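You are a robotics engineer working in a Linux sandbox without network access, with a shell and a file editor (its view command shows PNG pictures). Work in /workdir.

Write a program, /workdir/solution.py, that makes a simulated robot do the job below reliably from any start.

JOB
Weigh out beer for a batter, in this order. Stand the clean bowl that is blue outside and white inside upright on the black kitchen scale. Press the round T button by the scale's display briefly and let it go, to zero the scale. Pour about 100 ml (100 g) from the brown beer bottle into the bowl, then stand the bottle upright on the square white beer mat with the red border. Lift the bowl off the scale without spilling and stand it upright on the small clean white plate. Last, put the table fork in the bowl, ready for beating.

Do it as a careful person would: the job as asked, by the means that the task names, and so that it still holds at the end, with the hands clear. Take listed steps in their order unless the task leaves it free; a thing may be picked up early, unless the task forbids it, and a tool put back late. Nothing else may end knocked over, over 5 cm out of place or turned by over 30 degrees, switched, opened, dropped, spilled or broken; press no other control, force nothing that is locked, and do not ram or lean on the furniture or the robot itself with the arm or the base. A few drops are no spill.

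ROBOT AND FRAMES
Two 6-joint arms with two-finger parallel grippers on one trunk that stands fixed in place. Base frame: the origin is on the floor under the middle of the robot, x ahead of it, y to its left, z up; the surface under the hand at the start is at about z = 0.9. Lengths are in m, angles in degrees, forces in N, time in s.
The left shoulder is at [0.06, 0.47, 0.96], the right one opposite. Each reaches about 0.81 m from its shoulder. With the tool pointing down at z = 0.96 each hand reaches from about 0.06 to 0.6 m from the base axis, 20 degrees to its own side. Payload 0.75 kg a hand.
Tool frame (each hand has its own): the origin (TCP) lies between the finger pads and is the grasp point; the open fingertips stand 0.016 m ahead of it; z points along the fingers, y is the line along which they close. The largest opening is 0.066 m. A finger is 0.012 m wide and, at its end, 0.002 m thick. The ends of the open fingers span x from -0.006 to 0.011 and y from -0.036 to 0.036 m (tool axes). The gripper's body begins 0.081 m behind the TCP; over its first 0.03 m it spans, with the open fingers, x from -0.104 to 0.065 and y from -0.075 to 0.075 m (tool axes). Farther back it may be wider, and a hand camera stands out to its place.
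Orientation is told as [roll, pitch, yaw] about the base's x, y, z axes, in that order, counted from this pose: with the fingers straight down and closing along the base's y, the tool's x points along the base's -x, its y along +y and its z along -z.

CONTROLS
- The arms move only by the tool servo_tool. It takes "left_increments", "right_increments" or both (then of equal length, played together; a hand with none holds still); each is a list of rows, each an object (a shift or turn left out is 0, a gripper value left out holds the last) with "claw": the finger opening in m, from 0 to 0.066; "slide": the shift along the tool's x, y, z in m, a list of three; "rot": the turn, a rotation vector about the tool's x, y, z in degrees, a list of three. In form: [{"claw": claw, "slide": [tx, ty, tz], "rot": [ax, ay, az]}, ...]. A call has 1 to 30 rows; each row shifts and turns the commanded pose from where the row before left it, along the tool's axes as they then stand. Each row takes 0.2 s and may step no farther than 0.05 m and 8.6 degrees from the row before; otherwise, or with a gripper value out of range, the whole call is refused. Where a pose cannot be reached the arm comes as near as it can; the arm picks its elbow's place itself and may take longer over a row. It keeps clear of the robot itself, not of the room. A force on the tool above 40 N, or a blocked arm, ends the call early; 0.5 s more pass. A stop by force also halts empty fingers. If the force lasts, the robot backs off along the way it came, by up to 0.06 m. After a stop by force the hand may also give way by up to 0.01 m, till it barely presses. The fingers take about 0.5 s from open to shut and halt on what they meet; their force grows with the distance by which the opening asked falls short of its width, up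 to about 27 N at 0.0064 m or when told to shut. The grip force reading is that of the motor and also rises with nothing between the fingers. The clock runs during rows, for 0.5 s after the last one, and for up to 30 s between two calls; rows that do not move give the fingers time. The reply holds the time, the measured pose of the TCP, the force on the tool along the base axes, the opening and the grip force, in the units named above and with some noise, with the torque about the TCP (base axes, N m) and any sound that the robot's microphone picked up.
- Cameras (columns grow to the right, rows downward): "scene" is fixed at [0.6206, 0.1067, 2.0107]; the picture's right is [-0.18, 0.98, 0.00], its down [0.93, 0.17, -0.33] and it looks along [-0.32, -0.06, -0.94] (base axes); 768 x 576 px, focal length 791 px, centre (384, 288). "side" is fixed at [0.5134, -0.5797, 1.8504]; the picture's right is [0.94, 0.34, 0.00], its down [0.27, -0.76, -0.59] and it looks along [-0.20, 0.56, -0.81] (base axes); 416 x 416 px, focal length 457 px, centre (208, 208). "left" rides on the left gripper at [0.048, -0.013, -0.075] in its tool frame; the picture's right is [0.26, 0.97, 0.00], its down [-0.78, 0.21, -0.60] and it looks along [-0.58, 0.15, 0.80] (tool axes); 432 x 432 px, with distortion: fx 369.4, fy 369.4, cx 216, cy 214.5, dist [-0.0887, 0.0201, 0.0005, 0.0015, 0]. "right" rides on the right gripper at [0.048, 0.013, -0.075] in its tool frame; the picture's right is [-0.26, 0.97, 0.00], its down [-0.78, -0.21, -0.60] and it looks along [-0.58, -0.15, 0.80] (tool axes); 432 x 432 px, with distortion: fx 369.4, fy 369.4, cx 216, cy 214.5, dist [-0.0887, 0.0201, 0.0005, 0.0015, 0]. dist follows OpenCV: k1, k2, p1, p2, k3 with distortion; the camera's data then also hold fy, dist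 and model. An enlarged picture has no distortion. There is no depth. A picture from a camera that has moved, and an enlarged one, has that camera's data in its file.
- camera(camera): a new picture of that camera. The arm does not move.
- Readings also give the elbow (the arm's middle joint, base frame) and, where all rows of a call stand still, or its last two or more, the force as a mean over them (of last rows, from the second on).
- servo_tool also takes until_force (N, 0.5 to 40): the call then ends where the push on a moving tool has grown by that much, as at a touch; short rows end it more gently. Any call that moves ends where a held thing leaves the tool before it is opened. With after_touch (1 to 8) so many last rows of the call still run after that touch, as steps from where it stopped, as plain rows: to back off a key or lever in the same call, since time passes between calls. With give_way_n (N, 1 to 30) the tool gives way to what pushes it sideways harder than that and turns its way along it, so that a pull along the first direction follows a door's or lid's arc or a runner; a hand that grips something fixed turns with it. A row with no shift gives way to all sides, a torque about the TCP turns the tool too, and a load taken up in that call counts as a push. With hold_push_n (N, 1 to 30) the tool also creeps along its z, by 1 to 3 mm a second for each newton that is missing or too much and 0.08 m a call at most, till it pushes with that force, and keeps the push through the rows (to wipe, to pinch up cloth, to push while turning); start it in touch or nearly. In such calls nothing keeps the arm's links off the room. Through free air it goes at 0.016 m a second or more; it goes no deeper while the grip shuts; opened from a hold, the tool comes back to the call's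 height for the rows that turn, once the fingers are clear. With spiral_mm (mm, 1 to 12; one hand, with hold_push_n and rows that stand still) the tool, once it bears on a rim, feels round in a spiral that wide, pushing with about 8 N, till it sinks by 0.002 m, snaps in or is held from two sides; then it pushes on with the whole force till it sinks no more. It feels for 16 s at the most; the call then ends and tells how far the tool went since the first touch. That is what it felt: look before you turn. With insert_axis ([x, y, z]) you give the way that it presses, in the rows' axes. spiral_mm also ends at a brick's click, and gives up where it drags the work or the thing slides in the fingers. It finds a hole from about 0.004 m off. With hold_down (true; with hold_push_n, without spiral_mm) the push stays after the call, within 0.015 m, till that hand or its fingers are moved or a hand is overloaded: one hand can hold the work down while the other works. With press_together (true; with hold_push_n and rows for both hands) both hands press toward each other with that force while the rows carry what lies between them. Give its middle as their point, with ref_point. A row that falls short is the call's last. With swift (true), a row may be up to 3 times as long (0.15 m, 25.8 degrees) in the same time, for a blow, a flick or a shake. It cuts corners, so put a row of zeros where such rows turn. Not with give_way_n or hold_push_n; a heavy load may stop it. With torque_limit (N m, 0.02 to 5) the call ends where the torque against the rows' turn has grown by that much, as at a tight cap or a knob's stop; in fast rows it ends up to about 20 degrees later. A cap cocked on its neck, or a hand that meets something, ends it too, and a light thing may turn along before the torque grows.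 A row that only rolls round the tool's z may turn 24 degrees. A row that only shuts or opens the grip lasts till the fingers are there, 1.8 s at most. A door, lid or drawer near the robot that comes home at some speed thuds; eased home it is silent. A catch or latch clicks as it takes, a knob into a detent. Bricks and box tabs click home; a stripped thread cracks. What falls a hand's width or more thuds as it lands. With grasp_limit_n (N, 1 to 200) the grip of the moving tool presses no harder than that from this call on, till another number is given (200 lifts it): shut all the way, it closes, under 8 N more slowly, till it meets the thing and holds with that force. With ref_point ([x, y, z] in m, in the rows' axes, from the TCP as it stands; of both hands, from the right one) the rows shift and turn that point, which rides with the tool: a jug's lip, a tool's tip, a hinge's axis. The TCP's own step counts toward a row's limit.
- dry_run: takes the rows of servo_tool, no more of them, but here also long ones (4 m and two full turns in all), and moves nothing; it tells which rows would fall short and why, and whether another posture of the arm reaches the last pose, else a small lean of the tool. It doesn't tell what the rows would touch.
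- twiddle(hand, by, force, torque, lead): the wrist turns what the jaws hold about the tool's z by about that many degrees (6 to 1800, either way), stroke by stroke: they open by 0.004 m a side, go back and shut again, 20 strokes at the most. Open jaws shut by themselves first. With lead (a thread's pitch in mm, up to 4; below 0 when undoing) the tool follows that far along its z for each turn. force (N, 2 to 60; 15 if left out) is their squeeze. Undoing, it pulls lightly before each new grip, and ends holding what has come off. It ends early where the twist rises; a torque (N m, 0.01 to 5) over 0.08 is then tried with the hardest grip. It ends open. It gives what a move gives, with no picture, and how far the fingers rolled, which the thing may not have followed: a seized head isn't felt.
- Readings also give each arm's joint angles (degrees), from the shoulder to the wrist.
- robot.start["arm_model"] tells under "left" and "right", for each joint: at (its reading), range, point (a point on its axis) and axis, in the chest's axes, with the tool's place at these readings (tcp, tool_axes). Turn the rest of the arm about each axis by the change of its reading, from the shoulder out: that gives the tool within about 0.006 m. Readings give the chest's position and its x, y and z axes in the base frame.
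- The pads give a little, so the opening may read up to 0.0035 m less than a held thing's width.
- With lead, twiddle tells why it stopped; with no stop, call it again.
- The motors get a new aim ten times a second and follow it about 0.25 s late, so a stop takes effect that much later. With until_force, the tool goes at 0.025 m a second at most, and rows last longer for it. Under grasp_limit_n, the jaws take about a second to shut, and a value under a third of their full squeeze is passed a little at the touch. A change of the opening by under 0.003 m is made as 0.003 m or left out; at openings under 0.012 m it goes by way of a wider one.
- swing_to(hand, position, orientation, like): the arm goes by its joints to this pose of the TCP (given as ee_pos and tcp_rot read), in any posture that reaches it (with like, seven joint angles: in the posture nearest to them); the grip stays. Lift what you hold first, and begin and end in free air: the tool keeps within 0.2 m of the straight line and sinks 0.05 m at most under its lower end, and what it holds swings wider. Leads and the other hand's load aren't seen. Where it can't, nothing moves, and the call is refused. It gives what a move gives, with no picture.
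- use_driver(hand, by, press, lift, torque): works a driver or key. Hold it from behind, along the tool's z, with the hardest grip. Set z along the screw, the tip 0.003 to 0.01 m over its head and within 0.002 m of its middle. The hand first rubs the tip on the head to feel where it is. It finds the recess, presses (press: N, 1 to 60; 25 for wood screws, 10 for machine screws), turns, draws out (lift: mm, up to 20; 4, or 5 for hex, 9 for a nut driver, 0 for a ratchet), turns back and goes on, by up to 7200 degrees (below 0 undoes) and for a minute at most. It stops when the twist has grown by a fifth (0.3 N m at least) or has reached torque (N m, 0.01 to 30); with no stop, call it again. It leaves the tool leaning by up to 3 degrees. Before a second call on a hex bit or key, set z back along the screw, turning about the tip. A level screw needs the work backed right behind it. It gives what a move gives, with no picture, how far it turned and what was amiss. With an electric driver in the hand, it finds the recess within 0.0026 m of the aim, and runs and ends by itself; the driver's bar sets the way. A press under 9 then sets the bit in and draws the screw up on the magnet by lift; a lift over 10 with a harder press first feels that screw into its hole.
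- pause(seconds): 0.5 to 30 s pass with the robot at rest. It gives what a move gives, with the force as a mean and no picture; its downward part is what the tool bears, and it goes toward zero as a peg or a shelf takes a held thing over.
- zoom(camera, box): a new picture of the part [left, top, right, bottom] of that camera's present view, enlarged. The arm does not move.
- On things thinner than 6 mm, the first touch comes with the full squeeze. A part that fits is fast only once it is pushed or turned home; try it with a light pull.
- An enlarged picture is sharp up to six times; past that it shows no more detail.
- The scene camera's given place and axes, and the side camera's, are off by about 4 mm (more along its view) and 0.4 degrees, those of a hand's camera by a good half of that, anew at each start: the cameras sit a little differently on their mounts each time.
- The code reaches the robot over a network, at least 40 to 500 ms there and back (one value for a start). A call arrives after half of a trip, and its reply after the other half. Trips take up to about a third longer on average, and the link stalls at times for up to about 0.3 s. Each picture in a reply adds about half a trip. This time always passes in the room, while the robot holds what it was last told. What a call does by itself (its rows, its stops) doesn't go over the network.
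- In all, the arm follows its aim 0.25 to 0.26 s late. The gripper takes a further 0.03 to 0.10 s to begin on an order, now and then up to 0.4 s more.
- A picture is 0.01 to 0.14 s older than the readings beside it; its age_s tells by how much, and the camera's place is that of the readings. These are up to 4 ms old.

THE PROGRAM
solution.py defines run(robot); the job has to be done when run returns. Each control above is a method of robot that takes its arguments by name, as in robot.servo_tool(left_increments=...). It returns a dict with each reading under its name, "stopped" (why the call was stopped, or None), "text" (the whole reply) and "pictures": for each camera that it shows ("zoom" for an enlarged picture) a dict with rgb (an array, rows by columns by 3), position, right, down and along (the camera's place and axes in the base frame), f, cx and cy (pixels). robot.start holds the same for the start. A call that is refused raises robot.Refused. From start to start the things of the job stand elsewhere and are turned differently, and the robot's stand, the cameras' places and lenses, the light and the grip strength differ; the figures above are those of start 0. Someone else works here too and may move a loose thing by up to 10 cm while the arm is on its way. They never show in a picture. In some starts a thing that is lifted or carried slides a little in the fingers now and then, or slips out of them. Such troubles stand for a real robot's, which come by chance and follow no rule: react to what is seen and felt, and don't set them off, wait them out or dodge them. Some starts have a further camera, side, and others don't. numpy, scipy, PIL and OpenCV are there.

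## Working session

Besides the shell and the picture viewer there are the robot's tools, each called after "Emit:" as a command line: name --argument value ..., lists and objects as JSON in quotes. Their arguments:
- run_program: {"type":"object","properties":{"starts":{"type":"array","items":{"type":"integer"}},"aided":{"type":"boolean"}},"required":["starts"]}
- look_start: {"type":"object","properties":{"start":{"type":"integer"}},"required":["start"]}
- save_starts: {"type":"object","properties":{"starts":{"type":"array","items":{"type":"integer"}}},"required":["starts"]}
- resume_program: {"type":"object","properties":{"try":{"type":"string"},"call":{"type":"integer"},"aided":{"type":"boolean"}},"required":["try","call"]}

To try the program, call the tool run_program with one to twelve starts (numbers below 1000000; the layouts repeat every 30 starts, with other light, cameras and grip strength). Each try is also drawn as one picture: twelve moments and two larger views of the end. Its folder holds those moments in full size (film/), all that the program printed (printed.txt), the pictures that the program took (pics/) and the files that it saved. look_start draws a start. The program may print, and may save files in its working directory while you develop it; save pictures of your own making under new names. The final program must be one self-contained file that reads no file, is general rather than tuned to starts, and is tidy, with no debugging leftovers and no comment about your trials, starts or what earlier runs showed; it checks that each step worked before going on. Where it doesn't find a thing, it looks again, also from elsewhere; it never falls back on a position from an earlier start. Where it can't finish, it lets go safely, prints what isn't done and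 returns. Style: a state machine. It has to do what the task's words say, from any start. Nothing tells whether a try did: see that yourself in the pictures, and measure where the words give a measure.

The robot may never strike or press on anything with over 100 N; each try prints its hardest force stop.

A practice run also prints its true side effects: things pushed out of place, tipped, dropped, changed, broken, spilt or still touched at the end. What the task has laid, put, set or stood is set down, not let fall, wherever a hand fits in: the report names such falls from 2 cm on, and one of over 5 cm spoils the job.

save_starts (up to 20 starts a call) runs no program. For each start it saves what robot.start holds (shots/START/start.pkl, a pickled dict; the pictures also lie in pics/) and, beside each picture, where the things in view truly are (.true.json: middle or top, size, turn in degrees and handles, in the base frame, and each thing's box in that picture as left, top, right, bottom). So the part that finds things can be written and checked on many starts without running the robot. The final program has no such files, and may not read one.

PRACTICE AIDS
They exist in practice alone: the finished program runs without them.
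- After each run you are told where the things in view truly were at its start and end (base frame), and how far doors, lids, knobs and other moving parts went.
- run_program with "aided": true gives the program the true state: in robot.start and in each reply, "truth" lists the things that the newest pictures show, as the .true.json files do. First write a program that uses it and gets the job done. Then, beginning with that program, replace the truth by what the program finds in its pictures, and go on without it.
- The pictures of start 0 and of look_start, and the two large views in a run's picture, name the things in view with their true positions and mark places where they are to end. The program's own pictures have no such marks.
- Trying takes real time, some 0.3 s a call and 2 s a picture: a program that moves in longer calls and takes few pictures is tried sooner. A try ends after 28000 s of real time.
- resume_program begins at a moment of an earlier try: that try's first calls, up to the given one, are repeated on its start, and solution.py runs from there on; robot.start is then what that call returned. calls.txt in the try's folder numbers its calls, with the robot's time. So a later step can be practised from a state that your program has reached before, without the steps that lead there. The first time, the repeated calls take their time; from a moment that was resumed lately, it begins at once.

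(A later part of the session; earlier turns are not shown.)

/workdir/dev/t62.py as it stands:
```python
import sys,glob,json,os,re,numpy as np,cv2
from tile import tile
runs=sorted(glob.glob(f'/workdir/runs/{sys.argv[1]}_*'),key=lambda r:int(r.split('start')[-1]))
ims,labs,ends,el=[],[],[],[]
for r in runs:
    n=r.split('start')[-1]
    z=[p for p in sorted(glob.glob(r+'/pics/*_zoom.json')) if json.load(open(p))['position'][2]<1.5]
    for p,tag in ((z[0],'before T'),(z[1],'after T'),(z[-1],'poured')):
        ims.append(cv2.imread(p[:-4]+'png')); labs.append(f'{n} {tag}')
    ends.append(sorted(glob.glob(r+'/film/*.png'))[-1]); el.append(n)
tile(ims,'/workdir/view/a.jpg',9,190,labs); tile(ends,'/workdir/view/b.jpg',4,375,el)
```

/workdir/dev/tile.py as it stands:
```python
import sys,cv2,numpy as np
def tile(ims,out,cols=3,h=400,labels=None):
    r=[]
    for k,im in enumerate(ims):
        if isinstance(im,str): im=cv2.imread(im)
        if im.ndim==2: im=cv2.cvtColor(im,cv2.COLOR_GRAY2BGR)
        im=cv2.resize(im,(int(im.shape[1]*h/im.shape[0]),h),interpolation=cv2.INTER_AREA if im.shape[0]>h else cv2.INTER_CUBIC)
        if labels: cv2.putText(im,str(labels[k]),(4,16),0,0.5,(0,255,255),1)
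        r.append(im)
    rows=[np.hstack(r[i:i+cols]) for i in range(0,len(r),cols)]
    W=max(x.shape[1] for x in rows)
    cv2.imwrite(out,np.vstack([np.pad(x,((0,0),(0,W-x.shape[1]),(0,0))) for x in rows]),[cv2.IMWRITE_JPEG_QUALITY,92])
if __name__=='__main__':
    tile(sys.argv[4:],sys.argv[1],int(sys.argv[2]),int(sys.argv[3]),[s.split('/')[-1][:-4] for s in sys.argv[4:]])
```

```bash
cd /workdir/dev; python3 t62.py 021; cd ..; md5sum solution.py dev/final_020.py; ls runs/021_start15324/pics/*.png | tail -50 | xargs -n1 basename | tr '\n' ' '
```

```text
98bf9dca8a3423f64d63fab15ec4faec  solution.py
98bf9dca8a3423f64d63fab15ec4faec  dev/final_020.py
200_zoom.png 201_zoom.png 202_zoom.png 207_right.png 209_right.png 216_zoom.png 217_zoom.png 218_right.png 230_zoom.png 231_zoom.png 234_zoom.png 235_zoom.png 239_right.png 241_right.png 245_zoom.png 246_zoom.png 247_zoom.png 248_zoom.png 249_zoom.png 253_zoom.png 254_zoom.png 255_zoom.png 256_zoom.png 257_zoom.png 258_zoom.png 259_zoom.png 262_right.png 264_right.png 273_zoom.png 274_zoom.png 275_zoom.png 276_zoom.png 277_zoom.png 282_zoom.png 283_zoom.png 284_zoom.png 285_zoom.png 286_zoom.png 287_zoom.png 288_zoom.png 291_right.png 294_right.png 303_zoom.png 305_zoom.png 313_zoom.png 314_zoom.png 315_zoom.png 316_zoom.png 317_zoom.png 318_zoom.png 
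```

View /workdir/view/a.jpg

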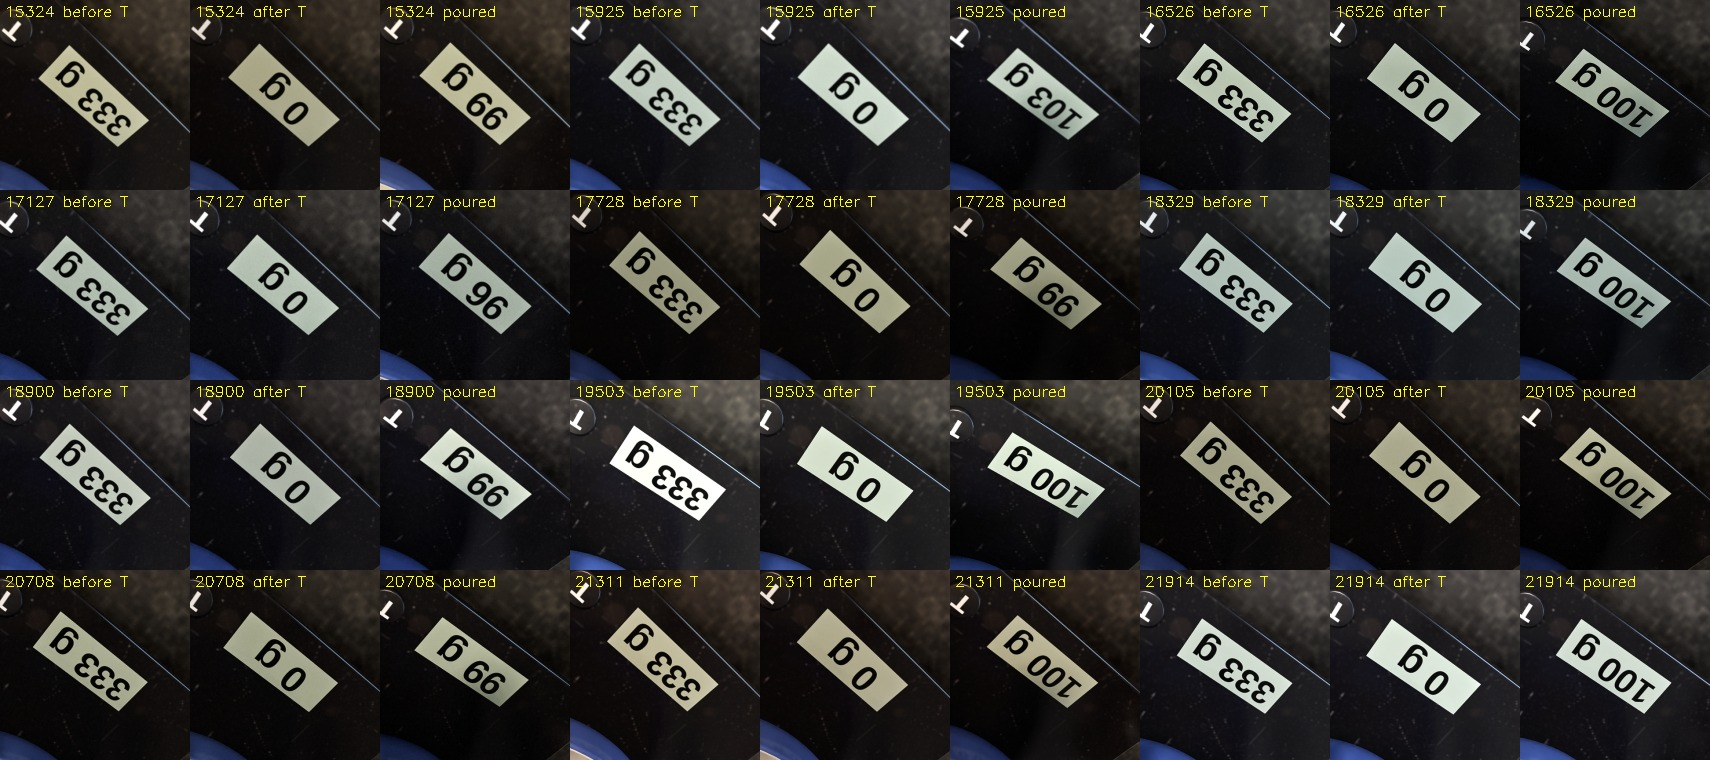

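View /workdir/view/b.jpg

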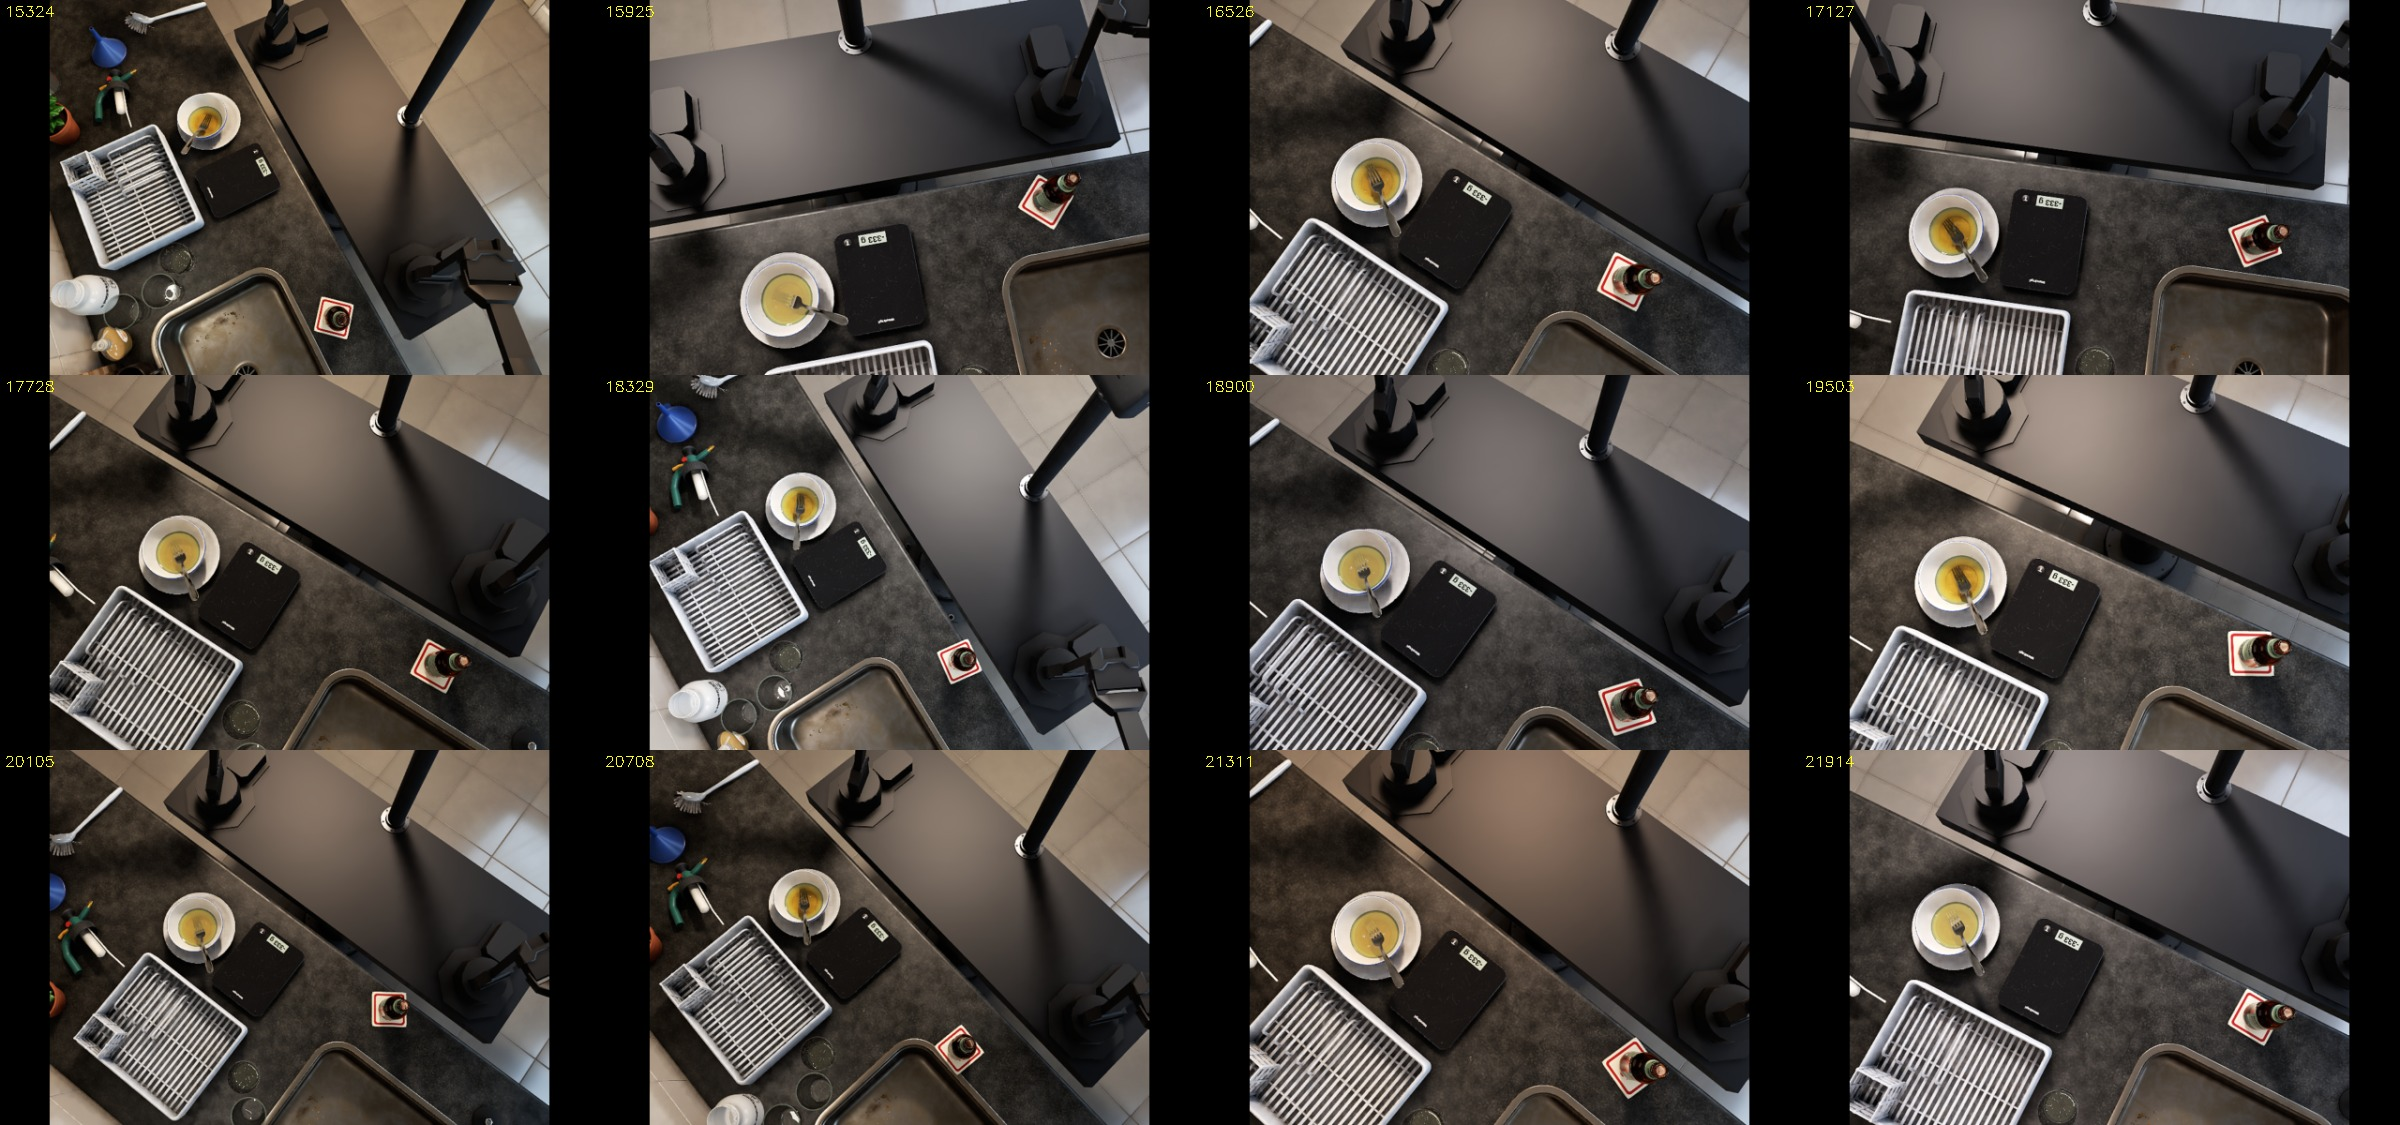

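```bash
cd /workdir; P=runs/021_start15324/pics; python3 dev/tile.py /workdir/view/a.jpg 5 330 $P/216_zoom.png $P/230_zoom.png $P/231_zoom.png $P/235_zoom.png $P/239_right.png $P/241_right.png $P/248_zoom.png $P/259_zoom.png $P/262_right.png $P/264_right.png $P/276_zoom.png $P/285_zoom.png $P/288_zoom.png $P/303_zoom.png $P/313_zoom.png; sed -n 176,250p runs/021_start15324/calls.txt | awk '{printf "%s:%s:%s ", $1,$2,$4}'
```

```text
176:238.4:zoom 177:241.8:servo_tool 178:248.7:servo_tool 179:250.6:servo_tool 180:250.7:camera 181:252.0:servo_tool 182:252.1:camera 183:253.3:servo_tool 184:255.1:servo_tool 185:256.2:servo_tool 186:257.2:servo_tool 187:258.3:servo_tool 188:259.7:servo_tool 189:259.8:zoom 190:260.1:zoom 191:260.3:camera 192:264.0:servo_tool 193:265.0:servo_tool 194:266.0:servo_tool 195:267.1:servo_tool 196:269.5:servo_tool 197:270.5:servo_tool 198:271.8:servo_tool 199:273.6:servo_tool 200:279.7:servo_tool 201:279.9:zoom 202:280.2:zoom 203:287.4:servo_tool 204:289.6:servo_tool 205:289.8:zoom 206:290.2:zoom 207:297.6:servo_tool 208:298.7:servo_tool 209:298.8:camera 210:300.6:servo_tool 211:300.7:camera 212:302.1:servo_tool 213:303.2:servo_tool 214:305.0:servo_tool 215:305.1:zoom 216:305.5:zoom 217:305.9:zoom 218:306.3:zoom 219:306.7:zoom 220:314.0:servo_tool 221:315.0:servo_tool 222:315.2:zoom 223:315.6:zoom 224:316.0:zoom 225:316.3:zoom 226:316.7:zoom 227:317.1:zoom 228:317.6:zoom 229:325.1:servo_tool 230:326.1:servo_tool 231:326.2:camera 232:328.1:servo_tool 233:328.2:camera 234:330.2:servo_tool 235:331.9:servo_tool 236:332.9:servo_tool 237:335.0:servo_tool 238:336.1:servo_tool 239:337.5:servo_tool 240:339.1:servo_tool 241:339.3:zoom 242:339.7:zoom 243:340.1:zoom 244:340.4:zoom 245:340.8:zoom 246:341.9:swing_to 247:348.9:servo_tool 248:350.2:servo_tool 249:350.3:zoom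 250:350.7:zoom 
```

View /workdir/view/a.jpg

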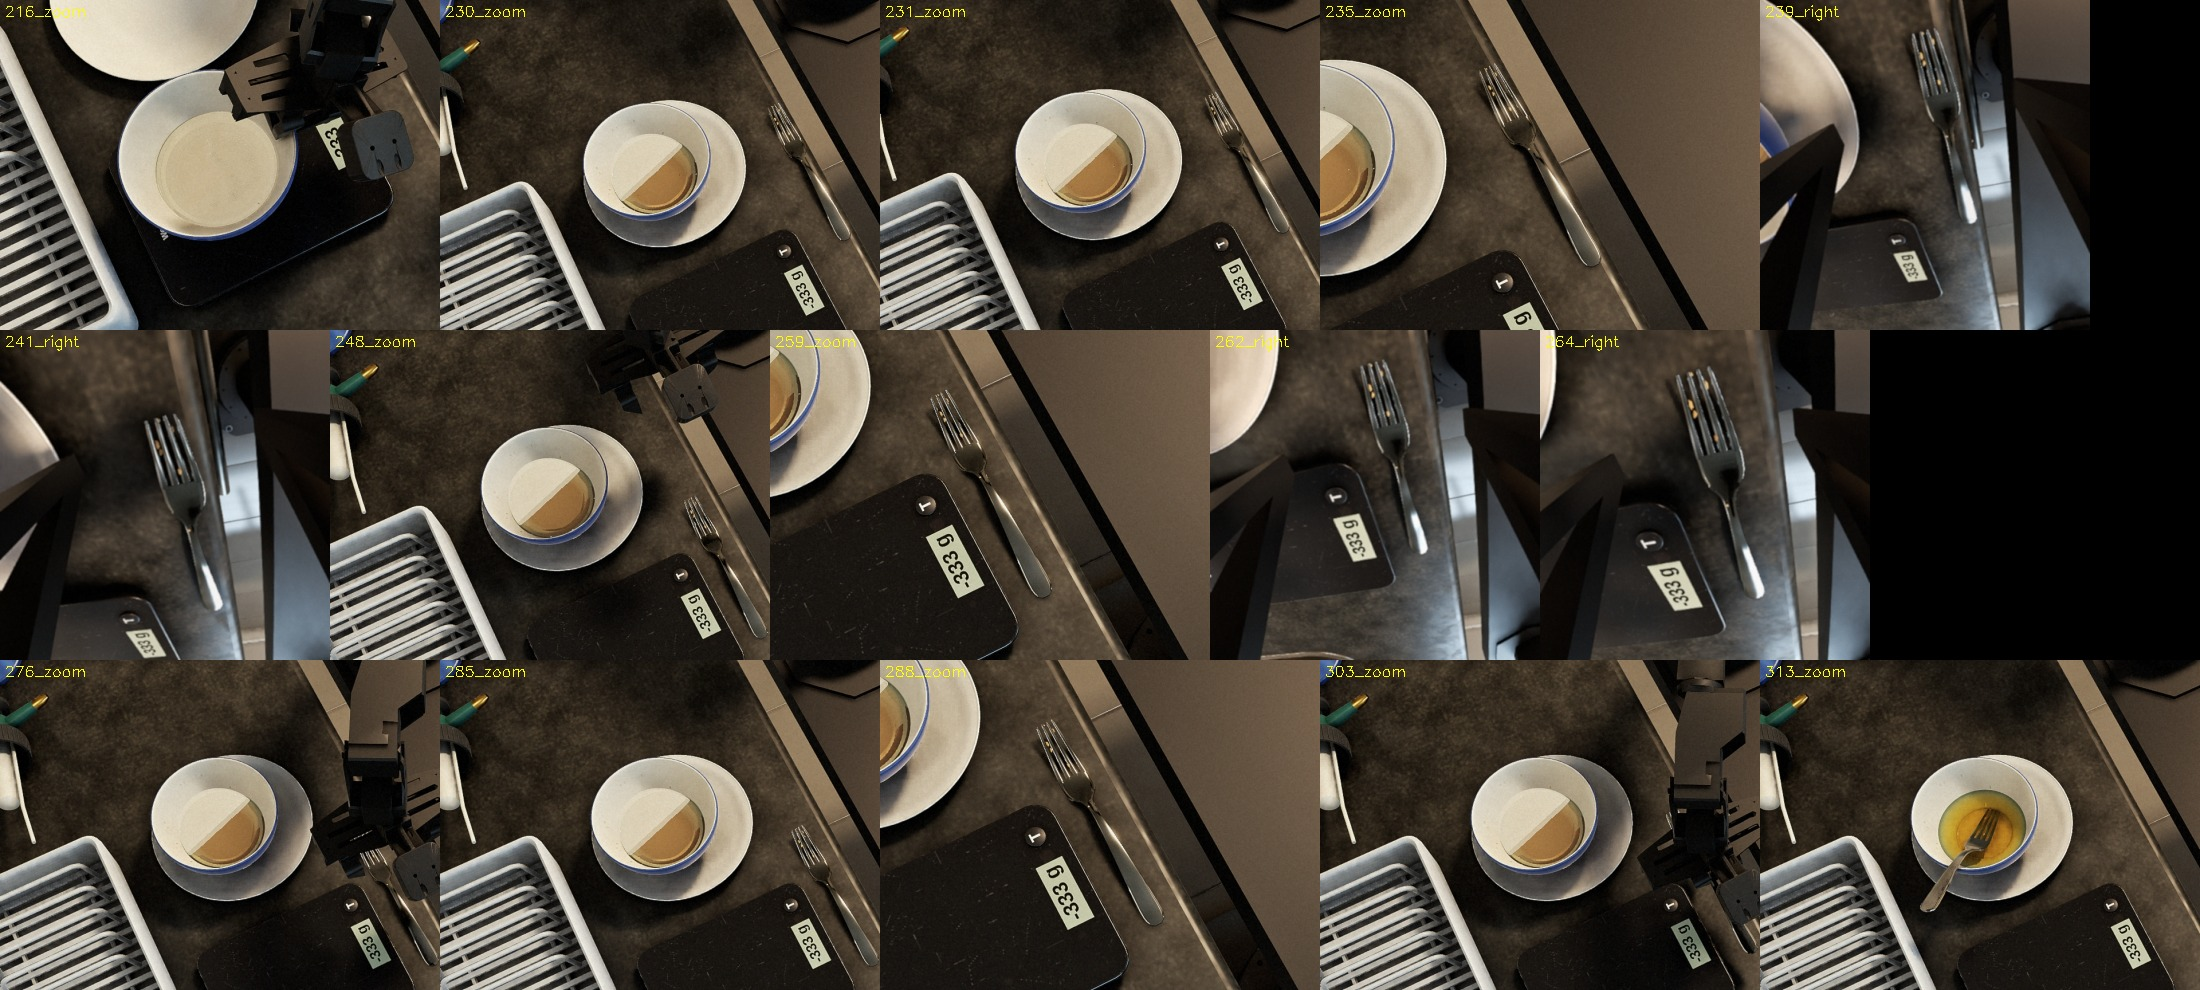

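```bash
cd /workdir; python3 - <<'E'
import glob,re
for r in sorted(glob.glob('runs/02[01]_*'),key=lambda r:int(r.split('start')[-1])):
    st=[(float(m[1]),m[2]) for m in (re.match(r'\s*([\d.]+) s  (.*)',l) for l in open(r+'/printed.txt')) if m and not m[2].startswith('trouble')]
    calls=[(float(l.split()[1]),l.split()[3]) for l in open(r+'/calls.txt') if l[0].isdigit()]
    out=[]
    for (t,n),(t2,_) in zip(st,st[1:]):
        if n in('bowl to scale','bowl to plate','bottle to mat'):
            s=''.join('.' if c in('zoom','camera') else 's' for tt,c in calls if t<tt<=t2)
            out.append(s.ljust(38 if n!='bottle to mat' else 22))
    print(r.split('start')[-1].rjust(5),' | '.join(out))
E
P=runs/021_start15324/pics; python3 dev/tile.py /workdir/view/a.jpg 4 450 $P/201_zoom.png $P/216_zoom.png $P/217_zoom.png $P/218_right.png; cat $P/216_zoom.json | cut -c1-80
```

```text
 8109 ...ssss.sss.ssssss...s...sssssss       | .s..s....sssss.ss      | ....sss.sss.sssssssss...s.....ssssss  
 8712 ...ssssss.ss.sssssss...s....ssssssss   | .s...s.....sssss.ss    | ....sss.ss.ssss...s....sssssss        
 9313 ...ss.s.ssssss...s.....sssssss         | .s..s...sssss.ss       | ....sssss.s.ssssssss...s.....ssssss   
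 9915 ...ssss.s.ssssssssssssssssss.....sss   | .......sss.ss.ssssssss....ss....sssssss | .s..s....sssss.ss      | ....sss.ss.ssss...s....ssssss         
10516 ...ssss.s.ssssssss..ss...ssssss        | .s....s.....ssssss.ss  | ....sss.s.ssssss..s.....ssssssss      
11117 ...ssssss.s.ssssssss...s.....sssssss   | .s..ss....sssss.ss     | ....sss.s.ssss...s.....sssssss        
11718 ...ssss.s.ssss....s....sssssss         | .s..s....ssssss.ss     | ....sss.s.ssssssss...s.....ssssss     
12319 ...ssss.s.ssss..s...sssssss            | .s..s....sssss.ss      | ....sss.s.sssssss...s....ssssss       
12920 ...sss.s.sssss...ss...sssssss          | .s...s....ssssss.ss    | ....sss.s.sssss...s.....sssssss       
13521 ...ssss.ss.sssssss...s....sssssss      | .s...s....sssss.ss     | ....sss.ss.sssss...s.....ssssss       
14122 ...ssss.s.ssssss...s....sssssss        | .s...s...sssss.ss      | ....sss.s.ssssssss...s.....ssssss     
14723 ...ss.s.sssss...ss.....sssssss         | .s....s....sssss.ss    | ....sss.s.sss...s.....ssssss          
15324 ...sss.s.sssss...ss....sssssss         | .s..ss....sssss.ss     | ....sss.s.ssssss...sssssssss          
15925 ...sss.s.ssssss....s....sssssss        | .s...s...sssss.ss      | ....sss.s.sssssss...s....ssssss       
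16526 ...ssssssss.s.sssssss...s.....sssssss  | .s..s...sssss.ss       | ....sss.s.ssss...s....ssssss          
17127 ...ssss.s.ssssss..s...sssssss          | .s...s....ssssss.ss    | ....sss.s.sssss...s.....ssssss        
17728 ...ssss.ss.sssss....ss....sssssss      | .s...s....sssss.ss     | ....sss.s.sssss...s....ssssss         
18329 ...ssssss.s.sssssss...ss.....sssssss   | .s..s....sssss.ss      | ....sssss.ss.sssss...s.....sssssss    
18900 ...ssss.ss.sssss...s....sssssss        | .s...s....sssss.ss     | ....sss.s.sssss...ss.....ssssss       
19503 ...ssssss.s.sssss...s.....sssssss      | .s...s....sssss.ss     | ....sss.s.sssssssss...s....ssssss     
20105 ...ssss.s.ssssssss..s...ssssssss       | .s..s....sssss.ss      | ....sss.s.ssssssss...s....sssssss     
20708 ...sssssss.s.sssss...s.....ssssssss    | .s..s....ssssss.ss     | ....sss.s.sssss...s.....sssssss       
21311 ...ss.ss.sssss...ss....sssssss         | .s...s....sssss.ss     | ....sss.s.sssssss...s.....sssssss     
21914 ...ssssss.s.ssssss...s....sssssss      | .s..ss....sssss.ss     | ....sssss.ss.ssss...s.....sssssss     
{"position": [0.4185, 0.362, 2.0203], "right": [-0.8849, 0.4658, 0.0], "down": [
```

View /workdir/runs/021_start15324/film.png

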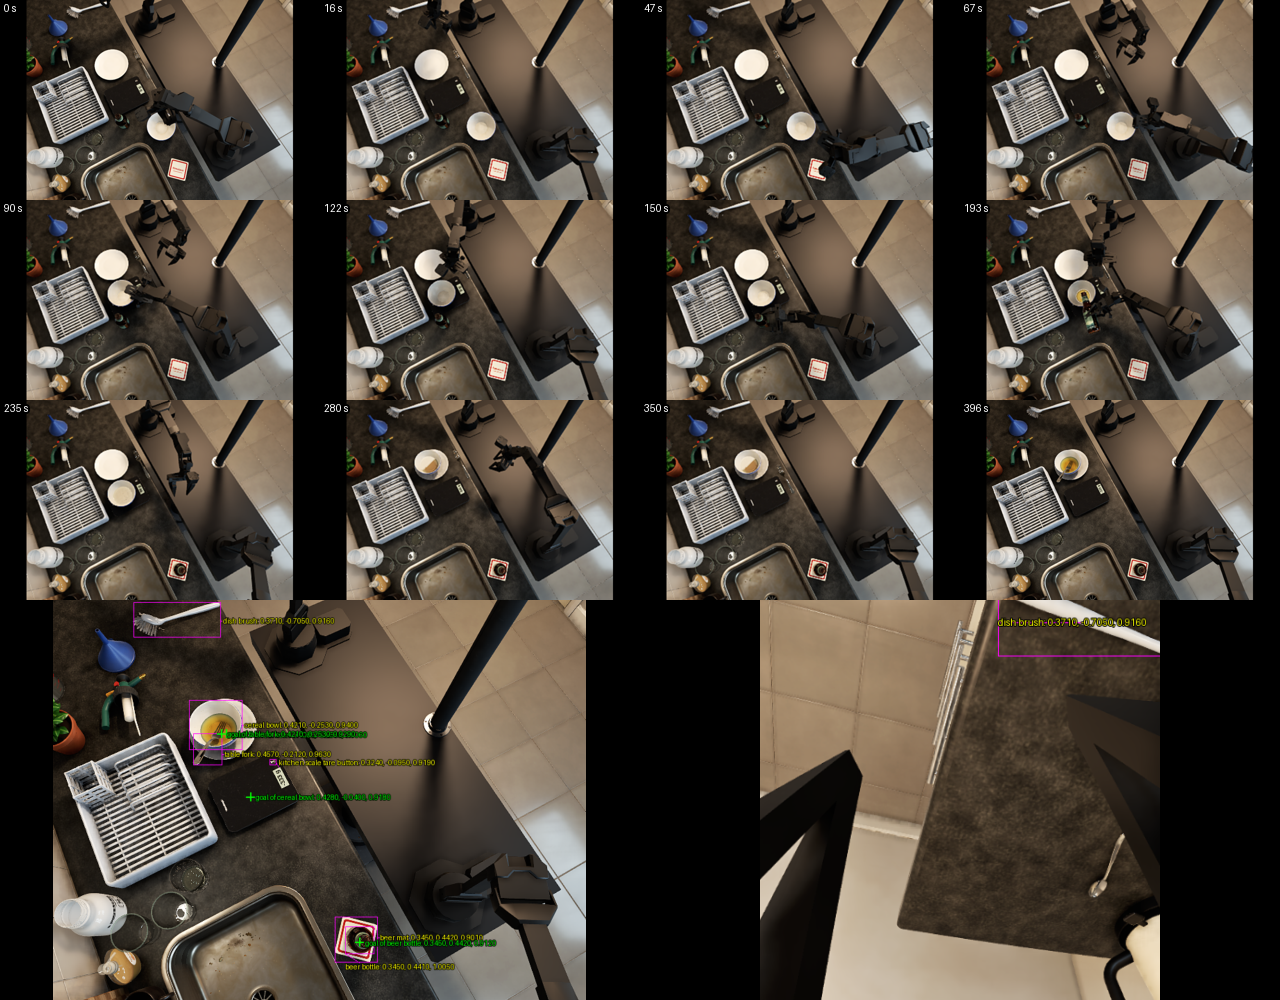

